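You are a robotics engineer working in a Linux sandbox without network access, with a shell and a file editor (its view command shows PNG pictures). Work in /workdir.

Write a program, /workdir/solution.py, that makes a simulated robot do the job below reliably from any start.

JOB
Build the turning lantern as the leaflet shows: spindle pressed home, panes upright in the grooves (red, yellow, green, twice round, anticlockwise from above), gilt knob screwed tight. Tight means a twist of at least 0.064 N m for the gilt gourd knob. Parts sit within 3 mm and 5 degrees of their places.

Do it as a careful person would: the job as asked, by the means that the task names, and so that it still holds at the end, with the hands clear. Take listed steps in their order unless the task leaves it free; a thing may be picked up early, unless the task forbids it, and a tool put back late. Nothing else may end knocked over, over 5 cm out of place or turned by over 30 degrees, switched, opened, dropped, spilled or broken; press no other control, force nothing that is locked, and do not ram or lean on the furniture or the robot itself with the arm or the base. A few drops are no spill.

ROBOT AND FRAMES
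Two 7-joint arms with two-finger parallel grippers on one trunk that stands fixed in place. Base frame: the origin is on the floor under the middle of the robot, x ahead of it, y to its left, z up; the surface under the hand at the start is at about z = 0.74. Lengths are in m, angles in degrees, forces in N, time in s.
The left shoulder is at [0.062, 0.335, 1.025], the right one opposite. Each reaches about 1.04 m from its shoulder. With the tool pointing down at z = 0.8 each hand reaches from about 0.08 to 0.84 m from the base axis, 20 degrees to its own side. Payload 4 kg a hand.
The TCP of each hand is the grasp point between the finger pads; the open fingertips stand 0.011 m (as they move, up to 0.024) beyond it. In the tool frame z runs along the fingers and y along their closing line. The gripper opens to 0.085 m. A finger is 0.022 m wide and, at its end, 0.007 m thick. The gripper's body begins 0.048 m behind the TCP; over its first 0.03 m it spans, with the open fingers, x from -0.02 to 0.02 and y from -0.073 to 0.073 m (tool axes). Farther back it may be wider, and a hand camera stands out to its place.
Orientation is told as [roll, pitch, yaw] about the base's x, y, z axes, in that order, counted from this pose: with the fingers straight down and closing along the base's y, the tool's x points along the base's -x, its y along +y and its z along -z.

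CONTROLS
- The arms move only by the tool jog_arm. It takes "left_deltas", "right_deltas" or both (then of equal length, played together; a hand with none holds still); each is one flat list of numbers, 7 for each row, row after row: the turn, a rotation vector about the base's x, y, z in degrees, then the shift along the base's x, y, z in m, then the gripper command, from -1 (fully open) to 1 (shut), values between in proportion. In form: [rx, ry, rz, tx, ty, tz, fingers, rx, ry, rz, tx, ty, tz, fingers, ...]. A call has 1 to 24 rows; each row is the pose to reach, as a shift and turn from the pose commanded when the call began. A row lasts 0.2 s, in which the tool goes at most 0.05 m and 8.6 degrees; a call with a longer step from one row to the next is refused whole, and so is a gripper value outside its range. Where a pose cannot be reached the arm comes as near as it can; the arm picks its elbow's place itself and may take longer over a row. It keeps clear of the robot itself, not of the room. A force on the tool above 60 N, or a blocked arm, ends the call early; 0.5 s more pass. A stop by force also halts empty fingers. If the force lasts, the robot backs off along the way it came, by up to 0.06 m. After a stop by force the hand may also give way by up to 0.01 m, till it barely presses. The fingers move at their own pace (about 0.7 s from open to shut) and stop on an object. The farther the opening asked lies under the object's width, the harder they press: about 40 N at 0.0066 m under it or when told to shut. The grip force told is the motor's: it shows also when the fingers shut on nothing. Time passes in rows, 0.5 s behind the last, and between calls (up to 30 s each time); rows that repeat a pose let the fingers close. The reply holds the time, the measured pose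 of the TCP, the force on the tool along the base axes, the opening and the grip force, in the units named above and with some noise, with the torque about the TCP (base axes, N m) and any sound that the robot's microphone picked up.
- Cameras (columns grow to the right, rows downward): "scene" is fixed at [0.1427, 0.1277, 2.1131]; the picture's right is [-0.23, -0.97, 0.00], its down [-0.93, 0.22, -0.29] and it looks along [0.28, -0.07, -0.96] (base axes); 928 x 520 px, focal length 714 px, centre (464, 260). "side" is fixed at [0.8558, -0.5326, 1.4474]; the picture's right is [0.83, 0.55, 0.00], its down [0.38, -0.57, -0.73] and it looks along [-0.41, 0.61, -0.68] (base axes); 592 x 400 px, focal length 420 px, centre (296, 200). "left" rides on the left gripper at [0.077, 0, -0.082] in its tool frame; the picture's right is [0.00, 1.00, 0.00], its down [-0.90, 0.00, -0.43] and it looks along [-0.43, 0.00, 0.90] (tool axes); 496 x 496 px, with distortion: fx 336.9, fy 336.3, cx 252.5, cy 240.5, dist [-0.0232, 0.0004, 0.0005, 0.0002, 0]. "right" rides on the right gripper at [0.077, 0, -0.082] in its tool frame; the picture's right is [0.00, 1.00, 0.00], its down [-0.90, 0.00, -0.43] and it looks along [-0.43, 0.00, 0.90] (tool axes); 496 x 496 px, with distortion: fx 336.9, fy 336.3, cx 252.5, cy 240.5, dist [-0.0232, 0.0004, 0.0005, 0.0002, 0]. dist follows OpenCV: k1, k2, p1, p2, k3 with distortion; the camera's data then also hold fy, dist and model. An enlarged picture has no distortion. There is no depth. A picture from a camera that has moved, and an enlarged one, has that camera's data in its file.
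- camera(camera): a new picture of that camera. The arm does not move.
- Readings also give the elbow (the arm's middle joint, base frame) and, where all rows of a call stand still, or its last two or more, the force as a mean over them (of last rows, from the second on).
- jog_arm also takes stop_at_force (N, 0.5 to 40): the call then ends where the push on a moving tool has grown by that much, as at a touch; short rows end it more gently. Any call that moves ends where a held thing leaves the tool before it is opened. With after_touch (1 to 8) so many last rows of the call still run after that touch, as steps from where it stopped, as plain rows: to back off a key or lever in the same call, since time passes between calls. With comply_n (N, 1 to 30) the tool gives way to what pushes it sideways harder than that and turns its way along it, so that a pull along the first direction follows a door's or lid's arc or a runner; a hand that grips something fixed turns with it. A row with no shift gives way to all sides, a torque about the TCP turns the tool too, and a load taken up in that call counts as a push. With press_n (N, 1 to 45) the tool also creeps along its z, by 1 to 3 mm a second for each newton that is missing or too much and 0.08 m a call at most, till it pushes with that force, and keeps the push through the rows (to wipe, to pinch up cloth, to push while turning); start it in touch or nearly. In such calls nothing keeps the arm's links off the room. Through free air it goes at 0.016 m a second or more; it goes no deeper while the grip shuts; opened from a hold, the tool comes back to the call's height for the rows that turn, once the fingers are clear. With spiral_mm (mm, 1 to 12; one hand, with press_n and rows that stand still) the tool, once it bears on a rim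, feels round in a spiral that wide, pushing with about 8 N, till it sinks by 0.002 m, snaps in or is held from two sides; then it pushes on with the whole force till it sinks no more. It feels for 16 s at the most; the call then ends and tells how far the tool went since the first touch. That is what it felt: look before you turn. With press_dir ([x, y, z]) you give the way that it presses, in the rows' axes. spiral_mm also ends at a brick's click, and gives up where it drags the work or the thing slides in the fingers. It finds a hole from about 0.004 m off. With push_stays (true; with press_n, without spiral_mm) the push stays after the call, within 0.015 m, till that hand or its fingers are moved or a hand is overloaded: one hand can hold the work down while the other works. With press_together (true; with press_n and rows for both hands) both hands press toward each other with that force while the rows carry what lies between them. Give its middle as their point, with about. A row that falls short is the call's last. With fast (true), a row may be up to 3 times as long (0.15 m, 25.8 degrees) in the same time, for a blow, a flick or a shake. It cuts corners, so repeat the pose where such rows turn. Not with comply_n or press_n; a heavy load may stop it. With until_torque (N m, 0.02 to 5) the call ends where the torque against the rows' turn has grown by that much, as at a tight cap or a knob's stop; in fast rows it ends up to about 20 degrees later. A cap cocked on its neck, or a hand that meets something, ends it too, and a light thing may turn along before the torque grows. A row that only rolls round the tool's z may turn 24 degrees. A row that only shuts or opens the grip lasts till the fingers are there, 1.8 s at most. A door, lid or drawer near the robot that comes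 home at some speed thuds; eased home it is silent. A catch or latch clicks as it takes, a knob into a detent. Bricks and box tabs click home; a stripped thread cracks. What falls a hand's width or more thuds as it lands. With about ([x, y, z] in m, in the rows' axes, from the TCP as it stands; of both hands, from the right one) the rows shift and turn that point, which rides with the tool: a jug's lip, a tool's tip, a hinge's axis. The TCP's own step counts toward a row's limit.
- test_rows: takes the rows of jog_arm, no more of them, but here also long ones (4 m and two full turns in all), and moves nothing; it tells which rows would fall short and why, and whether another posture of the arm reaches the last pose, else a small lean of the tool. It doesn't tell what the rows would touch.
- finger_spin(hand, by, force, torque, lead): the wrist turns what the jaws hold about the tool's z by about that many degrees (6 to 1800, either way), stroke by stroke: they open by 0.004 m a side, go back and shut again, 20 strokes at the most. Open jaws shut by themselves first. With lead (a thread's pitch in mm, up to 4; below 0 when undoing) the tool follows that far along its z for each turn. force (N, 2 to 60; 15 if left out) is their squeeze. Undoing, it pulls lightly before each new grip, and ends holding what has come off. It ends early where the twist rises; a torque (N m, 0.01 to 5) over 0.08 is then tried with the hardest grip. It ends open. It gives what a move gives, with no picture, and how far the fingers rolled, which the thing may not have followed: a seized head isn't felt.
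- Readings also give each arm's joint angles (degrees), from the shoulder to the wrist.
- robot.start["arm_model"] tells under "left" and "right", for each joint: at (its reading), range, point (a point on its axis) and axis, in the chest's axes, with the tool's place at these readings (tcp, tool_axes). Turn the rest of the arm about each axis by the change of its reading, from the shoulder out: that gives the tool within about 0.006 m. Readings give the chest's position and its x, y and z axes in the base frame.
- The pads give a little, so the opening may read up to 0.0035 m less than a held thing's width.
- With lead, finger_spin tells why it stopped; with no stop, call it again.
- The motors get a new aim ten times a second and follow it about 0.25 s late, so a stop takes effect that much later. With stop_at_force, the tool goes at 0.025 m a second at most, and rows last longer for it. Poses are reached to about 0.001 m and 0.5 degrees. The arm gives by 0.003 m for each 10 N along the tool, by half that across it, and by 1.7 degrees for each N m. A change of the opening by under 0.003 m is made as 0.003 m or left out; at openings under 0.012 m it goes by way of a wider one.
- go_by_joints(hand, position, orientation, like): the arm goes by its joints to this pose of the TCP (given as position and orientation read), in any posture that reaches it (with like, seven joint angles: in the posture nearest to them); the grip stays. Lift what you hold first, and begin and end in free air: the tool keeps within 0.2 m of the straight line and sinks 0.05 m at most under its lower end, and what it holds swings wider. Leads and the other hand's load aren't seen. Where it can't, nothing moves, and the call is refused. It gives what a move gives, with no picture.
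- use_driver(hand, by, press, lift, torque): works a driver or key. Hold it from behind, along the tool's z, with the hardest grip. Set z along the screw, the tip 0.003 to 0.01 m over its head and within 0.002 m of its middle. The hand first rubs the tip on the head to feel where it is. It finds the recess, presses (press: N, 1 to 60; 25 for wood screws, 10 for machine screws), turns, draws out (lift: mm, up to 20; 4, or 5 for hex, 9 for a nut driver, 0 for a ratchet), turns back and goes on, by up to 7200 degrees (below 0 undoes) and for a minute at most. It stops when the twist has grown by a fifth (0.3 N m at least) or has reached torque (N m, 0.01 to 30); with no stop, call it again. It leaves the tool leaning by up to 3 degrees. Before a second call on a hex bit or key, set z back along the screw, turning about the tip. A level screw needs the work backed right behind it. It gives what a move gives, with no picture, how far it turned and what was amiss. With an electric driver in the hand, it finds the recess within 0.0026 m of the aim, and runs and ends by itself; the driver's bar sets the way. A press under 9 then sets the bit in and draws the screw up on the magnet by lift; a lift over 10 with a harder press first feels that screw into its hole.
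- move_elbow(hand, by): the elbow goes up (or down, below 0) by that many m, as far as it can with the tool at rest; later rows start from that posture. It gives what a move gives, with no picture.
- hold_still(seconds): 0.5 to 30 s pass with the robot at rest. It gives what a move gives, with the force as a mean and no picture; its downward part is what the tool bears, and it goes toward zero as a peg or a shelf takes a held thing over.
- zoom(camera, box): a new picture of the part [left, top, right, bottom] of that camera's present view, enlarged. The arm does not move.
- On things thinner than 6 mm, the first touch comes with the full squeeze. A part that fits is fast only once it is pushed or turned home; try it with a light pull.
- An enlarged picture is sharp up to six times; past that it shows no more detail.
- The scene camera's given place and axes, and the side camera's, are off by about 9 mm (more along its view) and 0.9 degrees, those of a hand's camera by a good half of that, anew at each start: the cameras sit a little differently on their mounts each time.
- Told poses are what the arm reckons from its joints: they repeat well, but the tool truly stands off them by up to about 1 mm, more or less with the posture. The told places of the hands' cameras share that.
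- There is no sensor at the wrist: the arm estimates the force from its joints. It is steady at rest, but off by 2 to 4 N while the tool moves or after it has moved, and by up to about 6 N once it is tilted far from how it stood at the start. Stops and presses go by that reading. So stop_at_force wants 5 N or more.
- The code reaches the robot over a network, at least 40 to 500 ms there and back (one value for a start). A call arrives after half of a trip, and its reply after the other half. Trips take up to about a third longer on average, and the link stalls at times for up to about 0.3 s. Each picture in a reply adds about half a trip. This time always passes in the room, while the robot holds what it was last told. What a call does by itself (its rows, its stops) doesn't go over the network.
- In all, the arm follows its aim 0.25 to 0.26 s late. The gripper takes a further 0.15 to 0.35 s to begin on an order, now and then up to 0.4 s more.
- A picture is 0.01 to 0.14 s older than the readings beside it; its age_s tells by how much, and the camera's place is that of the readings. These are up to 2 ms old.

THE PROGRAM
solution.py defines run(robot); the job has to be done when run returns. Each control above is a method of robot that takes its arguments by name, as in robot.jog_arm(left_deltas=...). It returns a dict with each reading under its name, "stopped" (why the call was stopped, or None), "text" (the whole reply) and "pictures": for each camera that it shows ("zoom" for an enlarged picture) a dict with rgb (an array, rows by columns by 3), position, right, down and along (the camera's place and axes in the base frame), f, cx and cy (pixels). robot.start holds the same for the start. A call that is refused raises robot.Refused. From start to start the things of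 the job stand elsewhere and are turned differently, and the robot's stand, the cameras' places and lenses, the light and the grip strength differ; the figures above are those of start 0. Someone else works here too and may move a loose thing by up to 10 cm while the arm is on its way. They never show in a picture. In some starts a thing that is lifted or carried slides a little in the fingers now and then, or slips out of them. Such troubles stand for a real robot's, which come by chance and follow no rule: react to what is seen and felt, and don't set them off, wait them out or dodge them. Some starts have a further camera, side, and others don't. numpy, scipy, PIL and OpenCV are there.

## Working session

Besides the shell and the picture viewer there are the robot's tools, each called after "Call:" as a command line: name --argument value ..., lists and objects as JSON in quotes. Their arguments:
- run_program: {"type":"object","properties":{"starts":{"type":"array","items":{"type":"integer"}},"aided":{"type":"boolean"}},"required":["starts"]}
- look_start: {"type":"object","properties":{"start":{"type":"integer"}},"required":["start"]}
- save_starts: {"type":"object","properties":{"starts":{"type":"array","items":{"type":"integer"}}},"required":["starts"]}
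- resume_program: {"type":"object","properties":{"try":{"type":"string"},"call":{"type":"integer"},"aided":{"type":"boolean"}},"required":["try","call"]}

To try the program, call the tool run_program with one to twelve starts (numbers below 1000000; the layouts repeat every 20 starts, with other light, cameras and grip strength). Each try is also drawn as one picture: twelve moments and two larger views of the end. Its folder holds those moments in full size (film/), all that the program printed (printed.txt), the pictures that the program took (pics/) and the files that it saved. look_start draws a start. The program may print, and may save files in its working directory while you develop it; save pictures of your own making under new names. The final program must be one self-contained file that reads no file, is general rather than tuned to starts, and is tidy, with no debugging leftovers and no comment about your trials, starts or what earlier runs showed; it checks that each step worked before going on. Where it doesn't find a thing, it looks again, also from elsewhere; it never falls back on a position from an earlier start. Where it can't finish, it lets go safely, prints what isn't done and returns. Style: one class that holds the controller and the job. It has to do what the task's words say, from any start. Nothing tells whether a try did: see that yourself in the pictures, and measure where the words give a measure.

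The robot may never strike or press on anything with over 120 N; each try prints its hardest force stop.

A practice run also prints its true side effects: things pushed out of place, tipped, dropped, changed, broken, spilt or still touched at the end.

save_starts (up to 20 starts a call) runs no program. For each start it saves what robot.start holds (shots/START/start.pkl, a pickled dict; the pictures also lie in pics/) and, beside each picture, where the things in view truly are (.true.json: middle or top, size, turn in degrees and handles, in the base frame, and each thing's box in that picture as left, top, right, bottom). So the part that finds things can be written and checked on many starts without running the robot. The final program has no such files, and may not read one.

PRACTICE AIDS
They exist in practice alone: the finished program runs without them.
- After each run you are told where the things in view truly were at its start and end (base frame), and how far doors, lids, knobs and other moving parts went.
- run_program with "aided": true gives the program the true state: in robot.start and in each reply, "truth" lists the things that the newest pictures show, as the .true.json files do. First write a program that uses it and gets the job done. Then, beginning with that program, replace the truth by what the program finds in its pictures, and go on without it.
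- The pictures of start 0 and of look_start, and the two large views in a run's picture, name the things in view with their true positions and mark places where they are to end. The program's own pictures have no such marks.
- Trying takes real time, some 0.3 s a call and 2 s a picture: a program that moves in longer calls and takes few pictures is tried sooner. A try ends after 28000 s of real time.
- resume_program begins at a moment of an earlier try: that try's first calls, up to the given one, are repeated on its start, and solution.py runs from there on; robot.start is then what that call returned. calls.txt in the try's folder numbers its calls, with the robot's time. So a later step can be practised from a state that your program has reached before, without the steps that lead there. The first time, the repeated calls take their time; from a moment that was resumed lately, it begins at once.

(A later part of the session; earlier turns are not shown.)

```bash
cd /workdir; wc -l src/*; cat mk.sh; cat ed.py; cat src/a_geometry.py
```

```text
   467 src/a_geometry.py
   288 src/b_colour.py
   205 src/c_arm.py
  1086 src/d_class.py
   111 src/z_dev.py
  2157 total
#!/bin/sh
# mk.sh [extra.py] : dev build;  mk.sh final : clean build
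cd /workdir
if [ "$1" = final ]; then cat src/[a-d]_*.py > solution.py; else cat src/[a-d]_*.py src/z_dev.py $1 > solution.py; fi
python3 -c "import ast;ast.parse(open('solution.py').read())" && wc -l solution.py
def sub(path, pairs):
    s=open(path).read()
    for a,b in pairs:
        assert s.count(a)==1,(path,a,s.count(a))
        s=s.replace(a,b)
    open(path,'w').write(s)
def swap(path,start,end,new):
    s=open(path).read(); assert s.count(start)==1,(start,s.count(start))
    a=s.index(start); b=s.index(end,a) if end else len(s)
    open(path,'w').write(s[:a]+new+s[b:])
A,B,C,D,Z=('src/'+n for n in('a_geometry.py','b_colour.py','c_arm.py','d_class.py','z_dev.py'))
"""Builds the turning lantern with two arms.

Every part has a small model of convex pieces. Colour maps tell roughly where a part is; the
model's edges are then fitted to enlarged hand-camera pictures: on the table, in the fingers
and in the lantern. Lengths are in m (the models' in mm), angles in degrees. A hand's frame has
its origin at the TCP, z up along the fingers, y along their closing line and the camera at -x.
"""
from contextlib import suppress
from types import SimpleNamespace as Record

import cv2
import numpy as np
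from scipy.optimize import least_squares
from scipy.spatial import ConvexHull
from scipy.spatial.transform import Rotation

MM = 1e-3
TABLE = 0.74
UP = np.array([0.0, 0.0, 1.0])


# ---------------------------------------------------------------- poses

def pose(xyz=(0, 0, 0), rpy=(0, 0, 0)):
    """A 4 x 4 pose from a position and [roll, pitch, yaw]."""
    frame = np.eye(4)
    frame[:3, :3] = Rotation.from_euler("xyz", rpy, degrees=True).as_matrix()
    frame[:3, 3] = xyz
    return frame


def shift(x=0.0, y=0.0, z=0.0):
    return pose((x, y, z))


def spin(yaw):
    return pose(rpy=(0, 0, yaw))


def twist(step):
    """Poses from rows of [shift, rotation vector in degrees]."""
    step = np.asarray(step, float)
    frames = np.zeros(step.shape[:-1] + (4, 4))
    frames[..., :3, :3] = Rotation.from_rotvec(step[..., 3:], degrees=True).as_matrix()
    frames[..., :3, 3] = step[..., :3]
    frames[..., 3, 3] = 1
    return frames


def inv(frame):
    return np.linalg.inv(frame)


def apply(frame, points):
    return np.asarray(points) @ frame[:3, :3].T + frame[:3, 3]


def unit(vectors):
    return vectors / np.maximum(np.linalg.norm(vectors, axis=-1, keepdims=True), 1e-12)


def turn_of(frame):
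    """The rotation vector of a pose, in degrees."""
    return Rotation.from_matrix(frame[:3, :3]).as_rotvec(degrees=True)


def yaw_of(frame):
    return np.degrees(np.arctan2(frame[1, 0] - frame[0, 1], frame[0, 0] + frame[1, 1]))


def lean_of(frame):
    return np.degrees(np.arccos(np.clip(frame[2, 2], -1, 1)))


def level(frame):
    return pose(frame[:3, 3], (0, 0, yaw_of(frame)))


def grounded(frame):
    """A pose set level on the table."""
    return pose((*frame[:2, 3], TABLE), (0, 0, yaw_of(frame)))


def bearing(origin, place):
    """The direction from one point to another, seen from above."""
    return np.degrees(np.arctan2(place[1] - origin[1], place[0] - origin[0]))


def apart(a, b):
    """The distance of two poses, seen from above."""
    return float(np.linalg.norm(a[:2, 3] - b[:2, 3]))


def placed(frames, points):
    return points @ frames[:, :3, :3].transpose(0, 2, 1) + frames[:, None, :3, 3]


def scattered(places):
    """Poses at these places, turned anyhow."""
    frames = np.tile(np.eye(4), (len(places), 1, 1))
    frames[:, :3, :3], frames[:, :3, 3] = Rotation.random(len(places), 3).as_matrix(), places
    return frames


def evolve(frames, score, sizes, count):
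    """The best pose and its score, found by varying the best of some poses by ever smaller steps."""
    random = np.random.default_rng(2)
    for size in sizes:
        scores = score(frames, size)
        best = frames[np.argsort(-scores)[:int(10 + 90 * size)]]
        steps = random.normal(0, size, (count, 6)) * random.uniform(0.2, 1, (count, 1)) * (0.02, 0.02, 0.02, 25, 25, 25)
        frames = np.vstack([best, best[random.integers(len(best), size=count)] @ twist(steps)])
    return best[0], scores.max()


# ---------------------------------------------------------------- models of the parts

def block(x, y, z, turn=0.0):
    return apply(spin(turn), [(i, j, k) for i in x for j in y for k in z])


def lathe(profile, sides=32, at=(0, 0), turn=0.0):
    """The corners of a round piece from its (radius, height) profile."""
    angles = np.radians(turn + np.arange(sides) * 360 / sides)
    return np.array([(at[0] + r * np.cos(a), at[1] + r * np.sin(a), z)
                     for r, z in profile for a in angles])


def model(pieces, loops=(), covers=()):
    """A model from convex pieces, closed lines on upward faces, and pieces that only hide."""
    hulls = [ConvexHull(np.asarray(corners, float) * MM) for corners in list(pieces) + list(covers)]
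    planes = [np.unique(hull.equations.round(7), axis=0) for hull in hulls]
    edges = np.array([[*hull.points[np.delete(hull.simplices[face], k)],
                       hull.equations[face, :3], hull.equations[other, :3]]
                      for hull in hulls[:len(pieces)] for face, others in enumerate(hull.neighbors)
                      for k, other in enumerate(others) if other > face]).reshape(-1, 4, 3)
    a, b, n1, n2 = edges.transpose(1, 0, 2)
    keep = (n1 * n2).sum(1) < 0.99999
    for out, back in ((n1, n2), (n2, n1)):
        inward = -unit(back - out * (out * back).sum(1, keepdims=True))
        beside = (a + b) / 2 + 0.05 * MM * (out + inward)
        for piece in planes:
            keep &= (beside @ piece[:, :3].T + piece[:, 3]).max(1) > 0
    lines = [[a, b, UP, -UP] for loop in loops
             for a, b in zip(np.asarray(loop) * MM, np.roll(loop, 1, axis=0) * MM)]
    return Record(planes=planes, corners=[hull.points[hull.vertices] for hull in hulls],
                  edges=np.concatenate([edges[keep], np.reshape(lines, (-1, 4, 3))]))


def joined(parts):
    """One model from (model, pose) pairs."""
    planes, corners, edges = [], [], []
    for shape, frame in parts:
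        planes += [p @ inv(frame) for p in shape.planes]
        corners += [apply(frame, c) for c in shape.corners]
        edges.append(shape.edges @ frame[:3, :3].T)
        edges[-1][:, :2] += frame[:3, 3]
    return Record(planes=planes, corners=corners, edges=np.concatenate(edges))


def bevelled(shape):
    """The model with more planes at its edges and corners, so that they tell distances well."""
    ways = unit(block(*[(-1, 0, 1)] * 3)[np.arange(27) != 13])
    planes = [np.vstack([planes, np.column_stack([ways, -(corners @ ways.T).max(0)])])
              for planes, corners in zip(shape.planes, shape.corners)]
    return Record(planes=planes, corners=shape.corners)


def polar(radius, angle):
    return radius * np.cos(np.radians(angle)), radius * np.sin(np.radians(angle))


def post_pieces():
    """Tenon, core, red bead, pin and the four fins that form the grooves."""
    pieces = [np.vstack([block((-2.8, 2.8), (-4.8, 4.8), (0,)), block((-4, 4), (-6, 6), (2.4, 20))]),
              lathe([(5.25, 20), (5.25, 130)], 12), lathe([(3, 20.6), (3, 129.4)], 16, (3.7, 0)),
              lathe([(3.6, 130), (3.6, 139), (1, 145.1)], 16)]
    for groove in (120, -120):
        for side in (1, -1):
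            pieces.append(np.vstack([block((2, 11.1), (1.92 * side, 4.65 * side), (20, 125.8), groove),
                                     block((2, 11.1), (3.4 * side, 4.65 * side), (130,), groove)]))
    return pieces


def pane_model():
    """A pane is mostly seen edge on, so that its short edges have to count several times."""
    shape = model([block((-31.8, 31.8), (-1.45, 1.45), (0, 108))])
    short = np.linalg.norm(shape.edges[:, 0] - shape.edges[:, 1], axis=1) < 5 * MM
    shape.edges = np.concatenate([shape.edges] + [shape.edges[short]] * 5)
    return shape


def finger_reach(opening):
    """How far the fingertips stand beyond the TCP at this opening."""
    return 0.0242 - 0.05715 * (1 - np.sqrt(1 - ((opening - 0.012) / 0.1143) ** 2))


def fingers(opening):
    """What the fingers hide, in the hand's frame."""
    half, tip = opening / 2 / MM, -finger_reach(opening) / MM
    covers = []
    for turn in (0, 180):
        covers += [block((-12, 12), (half - 0.2, half + 8.5), (tip - 1, tip + 39), turn),
                   block((-9, 9), (half + 7, half + 15), (tip + 4, tip + 45), turn),
                   block((-21, 21), (min(half, 12) - 0.5, 75), (tip + 38, 70), turn)]
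    return model([], covers=covers)


CORNERS = [30 + 60 * k for k in range(6)]
RING_TOPS = [lathe([(r, 21)], 48, polar(30, a)) for a in (0, 120, 240) for r in (19.3, 21.6)]
BUSH_TOP = [lathe([(r, 30)], 24) for r in (4.3, 7.95)]
MOUTHS = [apply(spin(a), [(70.6, -6.35, 36), (79.4, -6.35, 36), (79.4, 6.35, 36), (70.6, 6.35, 36)])
          for a in CORNERS]
WALLS = ([block((60.3, 69.5), (-30, 30), (14, 35.6), a + 30) for a in CORNERS]
         + [block((65.7, 84.4), (-11.4, 11.4), (14, 36), a) for a in CORNERS])
BUSH = lathe([(7.95, 14), (7.95, 30)], 24)
PLATE = lathe([(102, 0.5), (102, 11.5), (98.3, 14.7)], 6, turn=30)
SHAPES = {
    "base": model([PLATE] + WALLS, RING_TOPS + BUSH_TOP + MOUTHS, [BUSH]),
    "tea light": model([lathe([(18, 0), (18, 17.2), (17.7, 17.55)], 48),
                        lathe([(2.6, 17.55), (4.2, 22), (3.85, 27.5), (2.2, 31), (0.2, 34.5)], 16)]),
    "spindle": model([lathe([(2.2, 0), (3, 2), (3, 13)]), lathe([(7, 13), (7, 28.5), (6.5, 29)]),
                      lathe([(3, 29), (3, 85), (1, 89)])]),
    "wheel": model([lathe([(9.4, 34), (9.4, 56.7)]), lathe([(40.2, 0.3), (40.2, 36)], 64)],
                   [lathe([(39, 36.05)], 64)]),
    "post": model(post_pieces()),
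    "pane": pane_model(),
    "roof": model([block((59.3, 72.4), (-30, 30), (0.3, 7.4), a + 30) for a in CORNERS]
                  + [lathe([(12.5, 0.3), (12.5, 8.2)], 24, polar(75.06, a)) for a in CORNERS]
                  + [lathe([(12.6, 20), (12.6, 44)]), lathe([(2.9, 44), (2.9, 53), (2.2, 54)], 16)],
                  [lathe([(4.15, 8.25)], 16, polar(75.06, a)) for a in CORNERS]),
    "knob": model([lathe([(11, 0), (13.9, 4.8), (13.9, 13.1), (7.2, 19.1)], 28),
                   lathe([(7.2, 19.1), (8.8, 24.7), (5.55, 31.1), (0.5, 36.3)], 28)]),
    "post rack": model([block((-50.3, 50.3), (-80, 125), (0.5, 25))]),
    "pane rack": model([block((-71.5, 71.5), (-95.5, 95.5), (0.5, 22))]),
    "leaflet": model([[(x, y, z) for x, z in ((0, 0), (149, 257), (190, 0)) for y in (-212, 212)]]),
}

# Simpler and slightly larger models, to keep clear of.
BULKS = dict(SHAPES, **{
    "base": model([PLATE, BUSH] + WALLS),
    "tea light": model([lathe([(18.5, 0), (18.5, 18)], 12), lathe([(5, 18), (4, 35)], 6)]),
    "spindle": model([lathe([(7.5, 0), (7.5, 29), (3, 89)], 8)]),
    "wheel": model([lathe([(41, 0), (41, 38)], 16), lathe([(10, 38), (10, 57)], 8)]),
    "post": model([block((-9, 7), (-12, 12), (0, 145))]),
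    "pane": model([block((-32, 32), (-4, 4), (0, 108))]),
    "roof": model([lathe([(13, 20), (13, 54)], 8)] + [piece for a in CORNERS for piece in (
        block((58, 74), (-48, 48), (0, 9), a + 30), block((85, 112), (-4, 4), (0, 24), a),
        np.vstack([block((12,), (-4, 4), (22, 40), a), block((75,), (-4, 4), (0, 14), a)]))]),
    "knob": model([lathe([(14, 0), (14, 14), (8, 30), (2, 37)], 8)]),
})
BULKS = {kind: bevelled(shape) for kind, shape in BULKS.items()}

MIDDLES = {kind: shift(0, 0, np.vstack(shape.corners)[:, 2].max() / 2) for kind, shape in BULKS.items()}

# Places in the racks (the rows nearest to the robot first) and in the lantern.
POST_SLOTS = [pose((x * MM, y * MM, 6 * MM), (0, 0, -90)) for x in (-30, 30) for y in (-55, 0, 55)]
SPINDLE_SLOT = shift(0, 105 * MM, 12 * MM)
PANE_SLOTS = [pose((x * MM, y * MM, 4 * MM), (0, 0, 90)) for x in (-55, 0, 55) for y in (48, -48)]
SEATS = {
    "tea light": [spin(a) @ shift(30 * MM, 0, 15 * MM) for a in (0, 120, 240)],
    "spindle": [shift(0, 0, 15.7 * MM)],
    "wheel": [shift(0, 0, 60 * MM)],
    "post": [spin(a) @ shift(75.06 * MM, 0, 16 * MM) for a in CORNERS],
    "pane": [spin(a + 30) @ shift(65 * MM, 0, 35.6 * MM) @ spin(90) for a in CORNERS],
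    "roof": [shift(0, 0, 146 * MM)],
    "knob": [shift(0, 0, 190 * MM)],
}


# ---------------------------------------------------------------- fitting models to pictures

def project(view, points):
    local = apply(inv(view.frame), points)
    return view.centre + view.f * local[..., :2] / np.maximum(local[..., 2:], 1e-3)


def hidden(points, eye, shape, frame):
    """Which points the pieces of a model hide from the eye."""
    back = inv(frame)
    points, eye = apply(back, points), apply(back, eye)
    length = np.linalg.norm(eye - points, axis=1)
    result = np.zeros(len(points), bool)
    for planes in shape.planes:
        start = points @ planes[:, :3].T + planes[:, 3] + 0.06 * MM
        slope = planes[:, :3] @ eye + planes[:, 3] + 0.06 * MM - start
        cut = -start / np.where(np.abs(slope) < 1e-12, 1e-12, slope)
        enter = np.where(slope <= -1e-12, cut, 0).max(axis=1, initial=0)
        leave = np.where(slope > -1e-12, cut, 1).min(axis=1, initial=1)
        result |= (leave - enter) * length > 0.2 * MM
    return result


def outline(view, shape, frame, others=(), count=500):
    """Points along the model's edges that a view shows, with their directions and weights."""
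    a, b, n1, n2 = shape.edges.transpose(1, 0, 2)
    sight = apply(inv(frame), view.frame[:3, 3]) - (a + b) / 2
    front1, front2 = (n1 * sight).sum(1) > 0, (n2 * sight).sum(1) > 0
    rim = front1 != front2
    keep = rim | (front1 & front2 & ((n1 * n2).sum(1) < 0.75))
    a, b, weight = a[keep], b[keep], np.where(rim[keep], 1.0, 0.6)
    span = np.linalg.norm(project(view, apply(frame, a)) - project(view, apply(frame, b)), axis=1)
    marks = np.concatenate([[0], np.cumsum(np.minimum(span, 1500))])
    along = np.arange(0.5, marks[-1], max(2.0, marks[-1] / (4 * count)))
    edge = np.searchsorted(marks, along) - 1
    share = (along - marks[edge]) / (marks[edge + 1] - marks[edge])
    points = a[edge] + (b - a)[edge] * share[:, None]
    world = apply(frame, points)
    pixels = project(view, world)
    size = np.array(view.rgb.shape[1::-1])
    seen = np.flatnonzero(((pixels > 3) & (pixels < size - 4)).all(1))
    for cover, place in [(shape, frame), *others, *view.covers]:
        seen = seen[~hidden(world[seen], view.frame[:3, 3], cover, place)]
    seen = seen[np.linspace(0, len(seen) - 1, min(count, len(seen))).astype(int)]
    return points[seen], unit(b - a)[edge[seen]], weight[edge[seen]]


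def normals(view, frame, points, directions):
    """The pixels of edge points, and the edges' normals in the picture."""
    pixels = project(view, apply(frame, points))
    along = unit(project(view, apply(frame, points + 1e-4 * directions)) - pixels)
    return pixels, along[:, ::-1] * (-1, 1)


def gradients(view):
    """The colour gradients of a picture, and the size of one that counts as an edge."""
    if "gradients" not in view.cache:
        smooth = cv2.GaussianBlur(np.sqrt(view.rgb.astype(np.float32) + 10) * 22, (0, 0), 0.9)
        gx, gy = cv2.Sobel(smooth, -1, 1, 0) / 8, cv2.Sobel(smooth, -1, 0, 1) / 8
        grain = np.percentile(np.sqrt((gx ** 2 + gy ** 2).sum(2)), 40)
        view.cache["gradients"] = gx, gy, 2.5 + 2 * grain
    return view.cache["gradients"]


def edge_map(view, blur):
    """Edge strength for eight directions, spread over some pixels."""
    if "edges" not in view.cache:
        gx, gy, floor = gradients(view)
        xx, xy, yy = (gx * gx).sum(2), (gx * gy).sum(2), (gy * gy).sum(2)
        angle = 0.5 * np.arctan2(2 * xy, xx - yy)
        strength = (xx + yy) / (xx + yy + floor ** 2)
        view.cache["edges"] = [(strength * np.cos(angle - k * np.pi / 8) ** 24).astype(np.float32)
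                               for k in range(8)]
    radius = int(2 ** round(np.log2(np.clip(blur, 1, 32))))
    if radius not in view.cache:
        disc = cv2.getStructuringElement(cv2.MORPH_RECT, (2 * (radius // 2) + 1,) * 2)
        view.cache[radius] = np.stack([
            cv2.GaussianBlur(cv2.dilate(cv2.blur(layer, (3, 3)), disc), (0, 0), 0.7 * radius)
            for layer in view.cache["edges"]])
    return view.cache[radius]


def nearest_edges(view, pixels, across, reach):
    """For each point, the offset and the strength of the best edge along its normal."""
    gx, gy, floor = gradients(view)
    offsets = np.arange(-reach - 1, reach + 1.01, 0.5)
    grid = (pixels[:, None] + across[:, None] * offsets[:, None]).astype(np.float32)
    sx, sy = (cv2.remap(g, grid[..., 0], grid[..., 1], cv2.INTER_CUBIC) for g in (gx, gy))
    nx, ny = across[:, 0, None, None], across[:, 1, None, None]
    power = np.linalg.norm(sx * nx + sy * ny, axis=2)
    square = power > 1.8 * np.linalg.norm(sy * nx - sx * ny, axis=2)
    before, here, after = power[:, :-2], power[:, 1:-1], power[:, 2:]
    strength = here ** 2 / (here ** 2 + floor ** 2) * (here >= before) * (here > after) * square[:, 1:-1]
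    best = (strength * np.exp(-(offsets[1:-1] / reach) ** 2)).argmax(1)
    rows = np.arange(len(best))
    before, here, after = before[rows, best], here[rows, best], after[rows, best]
    fraction = 0.5 * (before - after) / np.minimum(before - 2 * here + after, -1e-6)
    return offsets[best + 1] + 0.5 * np.clip(fraction, -1, 1), strength[rows, best]


def search(views, shape, frame, spread, axes, others):
    """A few promising steps from a guessed pose, by ever finer sampling of the edge maps."""
    used = [(view, *outline(view, shape, frame, others, max(200 // len(views), 70))) for view in views]
    used = [item for item in used if len(item[1]) >= 12]
    if not used:
        return np.zeros((1, 6))
    random = np.random.default_rng(1)

    def pictured(steps, ahead=0.0):
        frames = axes @ twist(steps) @ inv(axes) @ frame
        return [project(view, placed(frames, points + ahead * directions)) for view, points, directions, _ in used]

    moved = np.linalg.norm(np.hstack(pictured(np.diag(spread))) - np.hstack(pictured(np.zeros((1, 6)))), axis=2)
    pixels_per_spread = np.maximum(moved.mean(1), 1e-6)
    blur = 1.0
    while np.prod(np.maximum(1, pixels_per_spread / blur)) > 700:
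        blur *= 2
    steps = random.uniform(-1, 1, (2500, 6)) * spread
    steps[0] = 0
    while True:
        seen, score = pictured(steps), 0
        for (view, _, _, weight), pixels, ahead in zip(used, seen, pictured(steps, 1e-4)):
            along = ahead - pixels
            bins = np.round(np.arctan2(along[..., 0], -along[..., 1]) * 8 / np.pi).astype(int) % 8
            at = np.clip(np.round(pixels), 0, np.array(view.rgb.shape[1::-1]) - 1).astype(int)
            score += edge_map(view, blur)[bins, at[..., 1], at[..., 0]] @ weight / weight.sum()
        order = np.argsort(-score * (1 - 0.02 * ((steps / np.maximum(spread, 1e-9)) ** 2).mean(1)))
        picked, room, pixels = [], np.ones(len(steps), bool), np.hstack(seen)[:, ::10]
        for index in order[:600]:
            if room[index] and len(picked) < (4 if blur <= 1 else 12):
                picked.append(index)
                room &= np.abs(pixels - pixels[index]).max(2).mean(1) > 1.5 * blur
        if blur <= 1:
            return steps[picked]
        jitter = np.minimum(spread, 1.3 * blur * spread / pixels_per_spread)
        steps = np.vstack([steps[picked], np.repeat(steps[picked], 1500 // len(picked), axis=0)])
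        steps[len(picked):] += random.normal(0, 0.6, (len(steps) - len(picked), 6)) * jitter
        steps = np.clip(steps, -1.2 * spread, 1.2 * spread)
        blur /= 2


def matches(view, frame, samples, reach):
    """Edge points of a model with the places, normals and weights of the edges found for them."""
    points, directions, weight = samples
    pixels, across = normals(view, frame, points, directions)
    offset, strength = nearest_edges(view, pixels, across, reach)
    return Record(points=points, pixels=pixels + across * offset[:, None], across=across,
                  weight=weight * strength, offset=offset, full=weight.sum())


def misfit(view, frame, match):
    return ((project(view, apply(frame, match.points)) - match.pixels) * match.across).sum(1)


def refine(views, shape, frame, spread, axes, others, step):
    """Draws a model onto the nearest edges; gives its pose and the share of edges that agree."""
    free, local = np.flatnonzero(spread), inv(axes) @ frame
    step, used = step.copy(), []
    for stage, reach in enumerate((3.0, 3.0, 2.5, 2.0, 2.0, 2.0)):
        place = axes @ twist(step) @ local
        if stage % 3 == 0:
            used = [(view, outline(view, shape, place, others)) for view in views]
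            used = [(view, samples) for view, samples in used if len(samples[0]) >= 12]
        if not used:
            return Record(pose=place, support=0.0, step=step)
        found = [(view, matches(view, place, samples, reach)) for view, samples in used]

        def errors(at):
            return np.concatenate([misfit(view, axes @ twist(at) @ local, m) for view, m in found])

        error = errors(step)
        weight = np.concatenate([m.weight / m.full for _, m in found])
        support = float(weight @ np.exp(-(error / 1.5) ** 2) / len(found))
        if len(free):
            slope = np.stack([(errors(step + 1e-3 * spread * np.eye(6)[k]) - error) / 1e-3 for k in free], 1)
            weight = 150 * weight / (1 + (error / (0.4 * reach)) ** 2)
            prior = 6 * np.eye(len(free))
            step[free] -= spread[free] * np.linalg.solve(
                slope.T @ (slope * weight[:, None]) + prior,
                slope.T @ (error * weight) + prior @ (step[free] / spread[free]))
    shown = sum(len(m.points) for _, m in found)
    return Record(pose=axes @ twist(step) @ local, support=support * min(shown / 120, 1), step=step)


def fit(views, shape, frame, spread, axes=None, others=()):
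    """Fits a model near a guessed pose.

    spread says how far it may be off along and about the given axes (its own, if there are
    none), in mm and degrees; others are the (model, pose) pairs that may hide it. Of views
    from one place, the first leads the search.
    """
    spread = np.array(spread, float) * (MM, MM, MM, 1, 1, 1)
    axes = frame if axes is None else axes
    leading = views if np.ptp([view.frame[:3, 3] for view in views], axis=0).max() > 0.02 else views[:1]
    starts = search(leading, shape, frame, spread, axes, others)
    fits = [refine(views, shape, frame, spread, axes, others, step) for step in starts]
    return max(fits, key=lambda f: f.support - 0.01 * ((f.step / np.maximum(spread, 1e-9)) ** 2).sum())
```

```bash
cd /workdir; sed -n 1,560p src/d_class.py
```

```text
# ---------------------------------------------------------------- the controller and the job

STEPS = ("tea light", "spindle", "wheel", "post", "pane", "roof", "knob")
COLOURS = ("red", "yellow", "green")
LOOSE = ("leaflet", "base", "roof", "post rack", "pane rack", "wheel") + ("tea light",) * 3 + ("knob",)
# How high over its seat a part is held for a look, and how high it may first touch (mm).
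HOVER = {"tea light": (32, 7), "spindle": (30, 14), "wheel": (62, 14), "post": (35, 21),
         "pane": (134, 112), "roof": (30, 15), "knob": (25, 11)}
OPEN = 0.085
WIDE = 0.06  # A grip wider than this takes a pane by its edges: gently, and with the fingertips well down.
STAND_OFF = 0.18
SUPPORT = 0.4
STUD_FOOT = 0.044
TIGHT = 0.12
TRIES = 7
TROUBLES = (RuntimeError, ValueError, TypeError, IndexError)


class LanternBuilder:
    """Moves the arms, keeps track of the things on the table and builds the lantern."""

    def __init__(self, robot):
        self.robot = robot
        self.arms = [Record(name=name, side=side, shoulder=np.array([0.062, 0.335 * side, 1.025]),
                            mount=CAMERA, parent=None, grip=-1.0, held=None, tint=None,
                            park=pose((0.46, 0.40 * side, 1.10), (0, 0, -90 * side)))
                     for name, side in (("left", 1), ("right", -1))]
        self.things = []
        for kind in LOOSE:
            self.add(kind)
        self.base, self.roof, self.knob = (self.all(kind)[0] for kind in ("base", "roof", "knob"))
        for kind, rack, slots in (("spindle", "post rack", [SPINDLE_SLOT]), ("post", "post rack", POST_SLOTS),
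                                  ("pane", "pane rack", PANE_SLOTS)):
            for slot in slots:
                self.add(kind, self.all(rack)[0], slot)
        self.table = self.site = None
        self.read(robot.start)

    def add(self, kind, rack=None, slot=None):
        """A thing's pose (local) is told in its parent's frame: a rack's, the lantern's, a hand's or none."""
        self.things.append(Record(kind=kind, parent=rack, local=slot, rack=rack, slot=slot, seat=None, colour=None,
                                  exact=False, fallen=False, last=None, wrong=[], home=None, width=None, usual=False))

    def all(self, kind):
        return [thing for thing in self.things if thing.kind == kind]

    def standing(self, *but):
        """The things whose places are known and that no hand holds, but for some."""
        left_out = {id(thing) for thing in but} | {id(arm.held) for arm in self.arms}
        return [thing for thing in self.things if id(thing) not in left_out and thing.local is not None
                and (thing.parent is None or thing.parent.local is not None)]

    # ------------------------------------------------------------ moving

    def read(self, reply):
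        """Notes the arms' readings."""
        for arm in self.arms:
            if arm.name + "_position" in reply:
                arm.local = pose(reply[arm.name + "_position"], reply[arm.name + "_orientation"])
                arm.opening = reply[arm.name + "_opening"]
                arm.squeeze = reply[arm.name + "_gripper_force"]
                arm.joints = reply[arm.name + "_joint angles"]

    def call(self, control, **arguments):
        """Works one of the robot's controls; gives its reply."""
        try:
            reply = getattr(self.robot, control)(**arguments)
        except self.robot.Refused as refusal:
            raise RuntimeError(f"{control} was refused: {refusal}") from None
        self.read(reply)
        return reply

    def follow(self, arm, frames, **options):
        """Leads the hand through poses; tells whether it was stopped on the way."""
        for first in range(0, len(frames), 22):
            rows = [[*turn_of(frame @ inv(arm.local)), *(frame[:3, 3] - arm.local[:3, 3]), arm.grip]
                    for frame in frames[first:first + 22]]
            reply = self.call("jog_arm", **{arm.name + "_deltas": np.ravel(rows).tolist()}, **options)
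            for holder in self.arms:
                if holder.held is not None and not self.grips(holder, holder.held):
                    self.lose(holder)
            if reply["stopped"]:
                return True
        return False

    def move(self, arm, *targets, step=0.04, turn=7.5, **options):
        """Goes straight from pose to pose; tells whether the hand was stopped."""
        corners = np.array([coordinates(frame) for frame in (arm.local, *targets)])
        corners[:, 5] = np.unwrap(corners[:, 5], period=360)
        rows = in_steps(corners, step, turn)
        return self.follow(arm, frames_of(np.vstack([rows, rows[-1]])), **options)

    def set_opening(self, arm, opening):
        arm.grip = float(np.clip(1 - 2 * opening / OPEN, -1, 1))
        self.call("jog_arm", **{arm.name + "_deltas": [0, 0, 0, 0, 0, 0, arm.grip] * 2})

    @staticmethod
    def grips(arm, part):
        return arm.squeeze > 4 and -0.0025 - 0.03 * part.width < arm.opening - part.width < 0.0025

    def lose(self, arm):
        """Notes that a hand has lost its part, and ends the step."""
        part, arm.held = arm.held, None
        self.forget(part)
        raise RuntimeError(f"the {part.kind} slipped out of the fingers")

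    @staticmethod
    def forget(thing):
        """Notes that a thing has to be looked for anew."""
        thing.last, thing.parent, thing.local, thing.fallen = where(thing), None, None, False

    def clearance(self, frames, opening, holder=None, but=()):
        """For each pose, the least gap between a hand, with what it holds, and the things about."""
        spheres = hand_spheres(opening)
        heights = placed(frames, spheres[:, :3])[..., 2] - spheres[:, 3] - TABLE
        above_table = np.where((spheres[:, 3] < 0.01) & (heights > 0), 1, heights)
        if holder is not None and holder.held is not None:
            points = apply(holder.held.local, part_points(holder.held.kind))
            points = np.vstack([points, points - max(slack(holder) - 0.015, 0) * UP])
            spheres = np.vstack([spheres, np.column_stack([points, np.zeros(len(points))])])
        points = placed(frames, spheres[:, :3])
        near = [thing for thing in self.standing(*but) if thing.kind == "leaflet"
                or np.linalg.norm(frames[:, :2, 3] - where(thing)[:2, 3], axis=1).min() < 0.35]
        return np.minimum(gaps(points, spheres[:, 3], near), above_table.min(1))

    def rate(self, arm, frames, opening, but=()):
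        """How good each pose is for an arm: about 1 at best, far below 0 if it cannot be had."""
        frames = np.array(frames)
        stretch, bend, roll = posture(arm, frames)
        gap = self.clearance(frames, opening, but=but)
        wrist = frames[:, :3, 3] + WRIST * frames[:, :3, 2]
        score = (np.minimum(gap, 0.016) / 0.016 - 0.4 * ramp(stretch, 0.64, REACH) - 0.5 * ramp(bend, 30, 12)
                 - 3 * ramp(wrist[:, 0], 0.27, 0.17) - 3 * ramp(-arm.side * wrist[:, 1], 0.2, 0.35)
                 - np.maximum(np.abs(roll) - 125, 0) ** 2 / 45 ** 2 - np.abs(roll + arm.side * arm.joints[6]) / 900)
        return score - 10 * (gap < 0.001) - 10 * ((stretch > REACH + 0.004) | (stretch < 0.27)
                                                  | (bend > 113) | (bend < 12))

    def travel(self, arm, target, opening=None):
        """Goes to a pose, once the other arm is out of the way."""
        self.park(self.other(arm))
        self.go(arm, target, opening)

    def other(self, arm):
        return self.arms[arm is self.arms[0]]

    def park(self, arm):
        if np.abs(arm.local - arm.park).max() > 0.02:
            self.go(arm, arm.park, None if arm.held else OPEN)

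    def go(self, arm, target, opening=None):
        """Goes through free air: up, across and down, as low as clears everything."""
        start, goal = coordinates(arm.local), way_to(arm, target)[0]
        spans = {arm.opening, opening or arm.opening}
        options = []
        for height in [0, *np.arange(max(start[2], goal[2]), 1.21, 0.015)]:
            above = [np.where(np.arange(6) == 2, max(height, row[2]), row) for row in (start, goal)]
            path = within_reach(arm, frames_of(in_steps(above, 0.012, 10)))
            gap = min(self.clearance(path, span, arm).min() for span in spans)
            options.append((min(gap, 0.018), -height, above))
            if gap >= 0.018:
                break
        above = max(options, key=lambda option: option[:2])[2]
        rows = [in_steps(leg, 0.045) for leg in ((start, above[0]), above, (above[1], goal))
                if np.abs(leg[1] - leg[0]).max() > 1e-4] or [goal[None]]
        rows = np.vstack([np.vstack([leg, leg[-1]]) for leg in rows] + [goal])
        if opening is not None:
            arm.grip = 1 - 2 * opening / OPEN
        rows[:, :2] = within_reach(arm, frames_of(rows))[:, :2, 3]
        frames = frames_of(in_steps([start, *rows], 0.047, 8))
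        if self.follow(arm, frames):
            raise RuntimeError(f"the {arm.name} arm was stopped on its way")
        miss = inv(frames[-1]) @ arm.local
        if np.linalg.norm(miss[:3, 3]) > 0.01 or np.linalg.norm(turn_of(miss)) > 4:
            raise RuntimeError(f"the {arm.name} arm fell short")

    # ------------------------------------------------------------ looking

    def look(self, arm, points=None, margin=0.0):
        """An enlarged picture of some points, or of all that the hand's camera sees."""
        frame = arm.local @ arm.mount
        low, size = np.zeros(2), 496
        if points is not None:
            points = np.reshape(points, (-1, 3))
            pixels = project(Record(frame=frame, f=337, centre=np.array([252.5, 240.5])), points)
            pad = 337 * margin / np.linalg.norm(points.mean(0) - frame[:3, 3]) + 6
            first, last = np.clip(pixels.min(0) - pad, 0, 496), np.clip(pixels.max(0) + pad, 0, 496)
            size = int(np.clip((last - first).max(), 84, 496))
            low = np.clip((first + last - size) / 2, 0, 496 - size)
        box_px = [int(low[0]), int(low[1]), int(low[0]) + size, int(low[1]) + size]
        picture = self.call("zoom", camera=arm.name, box=box_px)["pictures"]["zoom"]
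        view = Record(rgb=picture["rgb"], frame=frame, f=picture["f"], hand=arm.local, cache={},
                      centre=np.array([picture["cx"], picture["cy"]]), covers=[(fingers(arm.opening), arm.local)])
        view.tint = table_tint(view, arm.tint)
        if arm.tint is None:
            arm.tint = view.tint
        return view

    def look_at(self, arm, *things, margin=0.01):
        return self.look(arm, np.vstack([apply(where(thing), np.vstack(BULKS[thing.kind].corners))
                                         for thing in things]), margin)

    def overview(self):
        """A picture from the scene camera."""
        picture = self.call("camera", camera="scene")["pictures"]["scene"]
        frame = pose(picture["position"])
        frame[:3, :3] = Rotation.from_matrix(np.transpose([picture[k] for k in ("right", "down", "along")])).as_matrix()
        view = Record(rgb=picture["rgb"], frame=frame, f=picture["f"], cache={}, covers=[],
                      centre=np.array([picture["cx"], picture["cy"]]))
        view.tint = table_tint(view)
        return view

    def inside(self, thing):
        return [part for part in self.things if part.parent is thing]

    def measure(self, views, thing, spread, guess=None, axes=None, whole=False):
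        """Fits a thing's model to views, alone or whole, with all that stands in it."""
        guess = where(thing) if guess is None else guess
        shape = joined([(SHAPES[thing.kind], np.eye(4))]
                       + [(SHAPES[part.kind], part.local) for part in self.inside(thing) if whole])
        about = self.standing(thing) + [arm.held for arm in self.arms if arm.held and arm.held is not thing]
        others = [(SHAPES[other.kind], where(other)) for other in about
                  if apart(where(other), guess) < 0.2 and other.kind != "leaflet"
                  and not (whole and other.parent is thing)]
        return fit(views, shape, guess, spread, axes, others)

    @staticmethod
    def put(thing, frame):
        """Notes where a thing is."""
        thing.local = frame if thing.parent is None else inv(where(thing.parent)) @ frame

    def nearest_arm(self, place):
        return min(self.arms, key=lambda arm: np.linalg.norm(place - arm.shoulder))

    def hover(self, arm, centre, offset, rolls=range(-120, 121, 30)):
        """Brings the open hand over a place, leaning if that is far off, with the best of some rolls.

        With no roll the hand's camera is on the far side.
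        """
        for lean in (0, 15, 30, 45):
            upright = pose(centre, (0, lean, bearing(centre, arm.shoulder)))
            hands = np.array([upright @ spin(roll) @ shift(*offset) for roll in rolls])
            hand = hands[self.rate(arm, within_reach(arm, hands), OPEN).argmax()]
            if apart(hand, within_reach(arm, hand[None])[0]) < 0.08:
                break
        while self.clearance(within_reach(arm, hand[None]), OPEN)[0] < 0.03 and hand[2, 3] < 1.1:
            hand = shift(-0.01, 0, 0.01) @ hand
        self.travel(arm, hand, OPEN)

    def survey(self):
        """Finds roughly the loose things whose places are not known, with both arms out of the way."""
        for arm in self.arms:
            self.park(arm)
        scene = self.overview()
        if self.base.exact:
            score, seen = spot(scene, "base", where(self.base)[:2, 3], 0.17, count=1)[0]
            if score > 0.5 and apart(seen, where(self.base)) < 0.04:
                scene.frame[:2, 3] += where(self.base)[:2, 3] - seen[:2, 3]
        self.table = table_outline(scene)
        wanted = [thing for thing in self.things if thing.kind in LOOSE and thing.local is None]
        views = [scene] + [self.look(arm) for arm in self.arms]
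        sightings = [(score, frame, kind) for kind in sorted({thing.kind for thing in wanted}) for view in views
                     for score, frame in spot(view, kind, step=0.003 if kind in GRASPS else 0.005, count=5)]
        self.assign(wanted, sightings, 0.66)
        for arm, x, y in [(arm, x, y) for x, y in ((0.33, 0.2), (0.56, 0.2), (0.5, 0.52)) for arm in self.arms]:
            missing = sorted({thing.kind for thing in wanted if thing.local is None})
            if missing:
                self.travel(arm, pose((x, y * arm.side, 1.1), (0, 0, -50 * arm.side)), OPEN)
                view = self.look(arm)
                sightings += [(score, frame, kind) for kind in missing for score, frame in spot(view, kind, count=5)]
                self.assign(wanted, sightings, 0.66)
        self.assign(wanted, sightings, 0.4)

    def assign(self, wanted, sightings, least):
        """Gives things the best sightings that do not lie in other things; places tried in vain count less."""
        for thing in wanted:
            thing.local, thing.exact = None, False
< truncated lines 279-281 >
... frame, kind in sightings]
        for score, frame, kind in sorted(sightings, key=lambda item: -item[0]):
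            thing = next((thing for thing in wanted if thing.kind == kind and thing.local is None), None)
            if thing is not None and score >= least:
                points = apply(frame, TEMPLATES[kind].regions[0][1] * (0.6 * MM, 0.6 * MM, 0) + (0, 0, 0.01))
                if gaps(np.vstack([points, points.mean(0)])[None], 0, self.standing())[0] > 0:
                    thing.local = frame

    def find_base(self, view, spread):
        """Fits the base to a view without knowing how it is turned."""
        guess = spot(view, "base", where(self.base)[:2, 3], 0.22, 0.002, 1)[0][1]
        return max((self.measure([view], self.base, spread, guess @ spin(yaw)) for yaw in (0, 60)),
                   key=lambda found: found.support)

    def calibrate(self, arm):
        """Finds how the hand's camera sits on its mount, from views of the base."""
        stands = ((-110, 0.0, 0.19), (-110, 0.07, 0.25), (-30, -0.05, 0.19), (40, 0.0, 0.26), (110, 0.04, 0.19))
        shots = []
        for roll, aside, height in stands[::-arm.side]:
            self.hover(arm, where(self.base)[:3, 3], (0, aside, height), [roll])
            view = self.look_at(arm, self.base, margin=0.03)
            found = self.find_base(view, (6, 6, 9, 0.7, 0.7, 3))
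            if found.support > SUPPORT:
                self.put(self.base, grounded(found.pose))
                shots.append((view, found.pose))
        return len(shots) >= 4 and self.solve_mount(arm, shots)

    def solve_mount(self, arm, shots):
        """The mount and the base's place that explain all views; tells whether they agree."""
        base, pairs = where(self.base), []
        for view, frame in shots:
            frame = frame @ spin(120 * round((yaw_of(base) - yaw_of(frame)) / 120))
            pairs.append((view, matches(view, frame, outline(view, SHAPES["base"], frame), 2.0)))

        def unpack(values):
            return (CAMERA @ twist(values[:6] * (MM, MM, MM, 1, 1, 1)),
                    base @ twist([values[6] * MM, values[7] * MM, 0, 0, 0, values[8]]))

        def errors(values):
            mount, frame = unpack(values)
            for view, _ in pairs:
                view.frame = view.hand @ mount
            return [misfit(view, frame, match) * np.sqrt(match.weight) for view, match in pairs]

        values = np.zeros(9)
        for scale in (10, 1):
            values = least_squares(lambda v: np.concatenate(errors(v)), values, loss="soft_l1", f_scale=scale).x
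        if max(np.percentile(np.abs(error), 70) for error in errors(values)) > 1.0:
            return False
        arm.mount, self.base.local = unpack(values)
        return True

    def locate_rack(self, arm, rack):
        """Measures a rack with what stands in it; gives the view."""
        frame = where(rack)
        self.hover(arm, frame[:3, 3], (-0.03, 0, 0.27))
        view = self.look_at(arm, rack, *self.inside(rack), margin=0.03)
        guesses = [frame] + [seen for _, seen in spot(view, rack.kind, frame[:2, 3], 0.22, count=1)]
        found = max((self.measure([view], rack, (18, 18, 0, 0, 0, 6), guess, whole=True) for guess in guesses),
                    key=lambda result: result.support)
        if found.support < 0.25:
            self.miss(rack)
        rack.local, rack.exact = found.pose, True
        return view

    def miss(self, thing):
        """Notes that a thing is not where it was thought to be."""
        if thing.seat is None and thing is not self.base:
            thing.wrong.append(where(thing))
            self.forget(thing)
        raise RuntimeError(f"the {thing.kind} is not where it was seen")

    def locate_base(self, arm):
        """Measures the base under the hand; gives the view."""
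        view = self.look_at(arm, self.base, *[arm.held] * (arm.held is not None))
        found = self.measure([view], self.base, (4, 4, 0, 0, 0, 2), whole=self.roof.seat is not None)
        for height in (0, 0.08):
            if found.support < SUPPORT - 0.1 * (height > 0):
                self.move(arm, within_reach(arm, raised(arm.local, height)[None])[0])
                view = self.look(arm)
                moved = self.find_base(view, (6, 6, 0, 0, 0, 4))
                moved.pose = moved.pose @ spin(120 * round((yaw_of(where(self.base)) - yaw_of(moved.pose)) / 120))
                found = max(found, moved, key=lambda result: result.support)
        if found.support < SUPPORT - 0.1:
            self.miss(self.base)
        self.put(self.base, found.pose)
        return view

    def locate(self, arm, part):
        """Measures a part under the hand; tells whether it is there."""
        if part is self.base:
            return bool(self.locate_base(arm))
        frame = where(part)
        view = self.look_at(arm, part, margin=0.025 if part.parent is None else 0.008)
        if part.parent is not None:
            spread = {"post": (5, 5, 0, 1, 1, 2), "pane": (4, 4, 0, 3, 0.3, 2), "roof": (5, 5, 0, 1, 1, 2)}
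            found = self.measure([view], part, spread.get(part.kind, (5, 5, 0, 1, 1, 0)))
        elif part.fallen:
            found = self.measure([view], part, (2, 2, 2, 1, 1, 1), axes=frame @ MIDDLES[part.kind])
        else:
            found = self.recognise(view, part, frame, 0.06)
            if found.support < SUPPORT:
                found = self.recognise(self.look(arm), part, frame, 0.16)
        if found.support < SUPPORT:
            return False
        if part.parent is not None:
            part.parent.local = shift(*(found.pose - frame)[:2, 3] * 0.7) @ part.parent.local
            if part.kind == "pane":
                part.colour = pane_colour(view, found.pose)
            found.pose = level(found.pose)
        self.put(part, found.pose)
        return True

    def recognise(self, view, part, frame, within):
        """The best fit of a loose part near a place, in any way that it may rest."""
        results = [Record(support=0.0)]
        for name, resting, spread in RESTING[part.kind]:
            if lean_of(frame @ inv(resting)) < 5:
                results.append(self.measure([view], part, spread, frame, frame @ inv(resting)))
            size = np.linalg.norm(TEMPLATES[name].regions[-1][1], axis=1).max() * MM
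            seen = [place for score, place in spot(view, name, frame[:2, 3], within + size, 0.0015, 2)
                    if score > 0.4 and apart(place, frame) < within * 1.4]
            results += [self.measure([view], part, spread, place @ resting, place) for place in seen]
        return max(results, key=lambda found: found.support - (found.support and apart(found.pose, frame)))

    def visit(self, part):
        """Has a close look at a loose part from above; tells whether it is there."""
        arm = self.nearest_arm(where(part)[:3, 3])
        self.hover(arm, where(part)[:3, 3], (-0.01, 0, 0.16))
        return self.locate(arm, part)

    def seek(self, thing):
        """Finds a thing whose place is not known: near where it last was, and then all over the table."""
        if thing.kind in STEPS and thing.last is not None:
            if self.find_resting(thing) or self.find_fallen(thing, thing.last[:2, 3]):
                return
        if thing.rack is None:
            self.survey()
        places = [(x, y) for y in (-0.45, -0.15, 0.15, 0.45) for x in (0.35, 0.62) if thing.kind in STEPS]
        if thing.local is None and not any(self.find_fallen(thing, place) for place in places):
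            raise RuntimeError(f"the {thing.kind} is not found")

    def find_resting(self, part):
        """Looks for a lost part in its slot, or on the table near where it last was; tells whether it is there."""
        if part.rack is None:
            part.local = pose((*part.last[:2, 3], TABLE))
            if not self.visit(part):
                part.local = None
        else:
            view = self.locate_rack(self.nearest_arm(where(part.rack)[:3, 3]), part.rack)
            if self.measure([view], part, (1, 1, 0, 1, 1, 1), where(part.rack) @ part.slot).support > SUPPORT + 0.1:
                part.parent, part.local = part.rack, part.slot
        return part.local is not None

    def find_fallen(self, part, place):
        """Looks from four sides for a part that may lie anyhow near a place; tells whether it is there."""
        points = np.vstack([ground(place, 0.2, 0.006, height) for height in np.arange(0.002, 0.17, 0.008)])
        votes = np.where(self.on_table(points, 0), TABLE - points[..., 2], -9.0)
        centre, views = np.array([*place, TABLE + 0.03]), []
        arm = self.nearest_arm(centre)
        for roll in (120, 45, -45, -120)[::arm.side]:
            self.hover(arm, centre, (-0.05, 0, 0.22), [roll])
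            views.append(self.look(arm))
            evidence(views[-1], part.kind, self.standing(), self.table)
            votes += sampled(views[-1], cv2.blur(views[-1].evidence, (7, 7)), points)
            seeds = points.reshape(-1, 3)[np.argsort(-votes, axis=None)[:200]]
            if votes.max() > 0.7:
                centre[:2] = np.median(seeds[:50, :2], axis=0)
            elif len(views) > 1:
                return False
        frame, share = cover(views, SHAPES[part.kind], seeds)
        if share > 0.15:
            views.insert(0, self.look(arm, apply(frame, np.vstack(BULKS[part.kind].corners)), 0.01))
            found = self.identify(views, part, frame)
            if found.support > SUPPORT:
                part.local, part.fallen = found.pose, True
        return part.fallen

    def identify(self, views, part, frame):
        """The best fit of a part among the poses that look much like one: end for end, and a post rolled over."""
        middle = MIDDLES[part.kind]
        others = [(SHAPES[thing.kind], where(thing)) for thing in self.standing()]
        marks = {"pane": band_contrast, "post": bead_redness}.get(part.kind, lambda *_: 0)
        rolls, spread = (range(0, 360, 30), (6, 6, 16, 8, 8, 15)) if part.kind == "post" else ([0], (6, 6, 12, 7, 7, 7))
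        guesses = [frame @ middle @ pose(rpy=(0, flip, 0)) @ spin(roll) for flip in (0, 180) for roll in rolls]
        return max((self.measure(views, part, spread, guess @ inv(middle), guess) for guess in guesses),
                   key=lambda found: found.support + marks(views, found.pose, others))

    def inspect(self, arm, part, views):
        """Measures how a part sits in the fingers, where it may have slid down."""
        turns = part.kind in ("post", "pane", "roof")
        half, pads = slack(arm) / 2, arm.local @ shift(0, 0, -0.012)
        firm = self.measure(views, part, (1.5, 0.7, 1.2, 0.7, 1.2, turns), axes=pads)
        slid = self.measure(views, part, (1.5, 1, half / MM, 1, 2, 2 * turns),
                            arm.local @ shift(0, 0, -half) @ part.local, pads)
        found = slid if slid.support > firm.support + 0.04 else firm
        if found.support < SUPPORT - 0.1:
            raise RuntimeError(f"the {part.kind} is not seen in the fingers")
        self.put(part, found.pose)

    # ------------------------------------------------------------ taking and putting down

    def take(self, arm, part, plan):
        """Takes a part with the best of a plan's grips."""
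        hands = all_hands(plan)
        for attempt in range(5):
            frames = where(part) @ np.array(hands)
            scores = self.rate(arm, frames, plan.opening, but=[part])
            if scores.max() < -5:
                raise RuntimeError(f"the {part.kind} cannot be reached")
            best = frames[scores.argmax()]
            back = apply(inv(best) @ where(part), np.vstack(BULKS[part.kind].corners))[:, 2].max() + 0.036
            self.travel(arm, best @ shift(0, 0, back), plan.opening)
            if not self.locate(arm, part):
                self.look_again(arm, part, attempt)
                continue
            grip = min(hands, key=lambda hand: np.abs(where(part) @ hand - best).sum())
            target = where(part) @ grip
            if apart(target, best) > 0.015 or self.rate(arm, [target], plan.opening, but=[part])[0] < -5:
                continue
            above = within_reach(arm, (target @ shift(0, 0, back - 0.006))[None])[0]
            self.move(arm, above)
            if not self.move(arm, target @ shift(0, 0, -0.002 * (plan.width > WIDE)), step=0.005, stop_at_force=9):
                part.home = where(part)
                if self.clasp(arm, part, plan, grip):
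                    return
            self.move(arm, above)
        raise RuntimeError(f"the {part.kind} could not be gripped")

    def look_again(self, arm, part, attempt):
        """Looks from higher up for a part that is not under the hand."""
        if attempt < 3 and part.parent is self.base:
            self.locate_base(arm)
        elif attempt < 3 and part.parent is not None:
            self.locate_rack(arm, part.parent)
        elif part.parent is not None or part.fallen or not self.visit(part):
            self.miss(part)

    def clasp(self, arm, part, plan, grip):
        """Shuts the fingers on a part; tells whether they hold it."""
        self.set_opening(arm, plan.width - (0.004 if plan.width > WIDE else 0.008))
        if not self.grips(arm, plan):
            self.set_opening(arm, plan.opening)
            return False
        arm.held, part.parent, part.local, part.width = part, arm, inv(grip), arm.opening
        part.usual = part.fallen = False
        return True

    def lift(self, arm):
        """Lifts what was just taken straight out of its rack or off the table."""
        self.move(arm, raised(arm.local, 0.024), step=0.008)

    def release(self, arm, parent):
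        """Lets go of what the hand holds."""
        part, frame = arm.held, where(arm.held)
        arm.held, part.parent = None, parent
        self.put(part, frame)
        self.set_opening(arm, part.width + 0.012)

    def rise(self, arm):
        """Draws the hand back along its fingers."""
        self.move(arm, within_reach(arm, (arm.local @ shift(0, 0, 0.045))[None])[0], step=0.048)

    def on_table(self, points, margin):
        """Which points lie that far inside the table's edge."""
        return (points[..., :2] @ self.table[:, :2].T + self.table[:, 2]).max(-1) < -margin

    def set_at(self, arm, place, parent):
        """Lowers the held part to a pose and lets go of it there."""
        part = arm.held
        target = place @ inv(part.local)
        if np.linalg.norm((target - arm.local)[:3, 3]) > 0.003:
            self.travel(arm, raised(target, 0.02 + slack(arm)))
            self.move(arm, raised(target, -0.0003), step=0.002, stop_at_force=7)
        if over(part, place) > 0.004 + slack(arm) / 2:
            self.move(arm, raised(target, 0.05))
            raise RuntimeError(f"the {part.kind} met something on its way down")
        self.release(arm, parent)
        self.put(part, place)
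        self.rise(arm)
```

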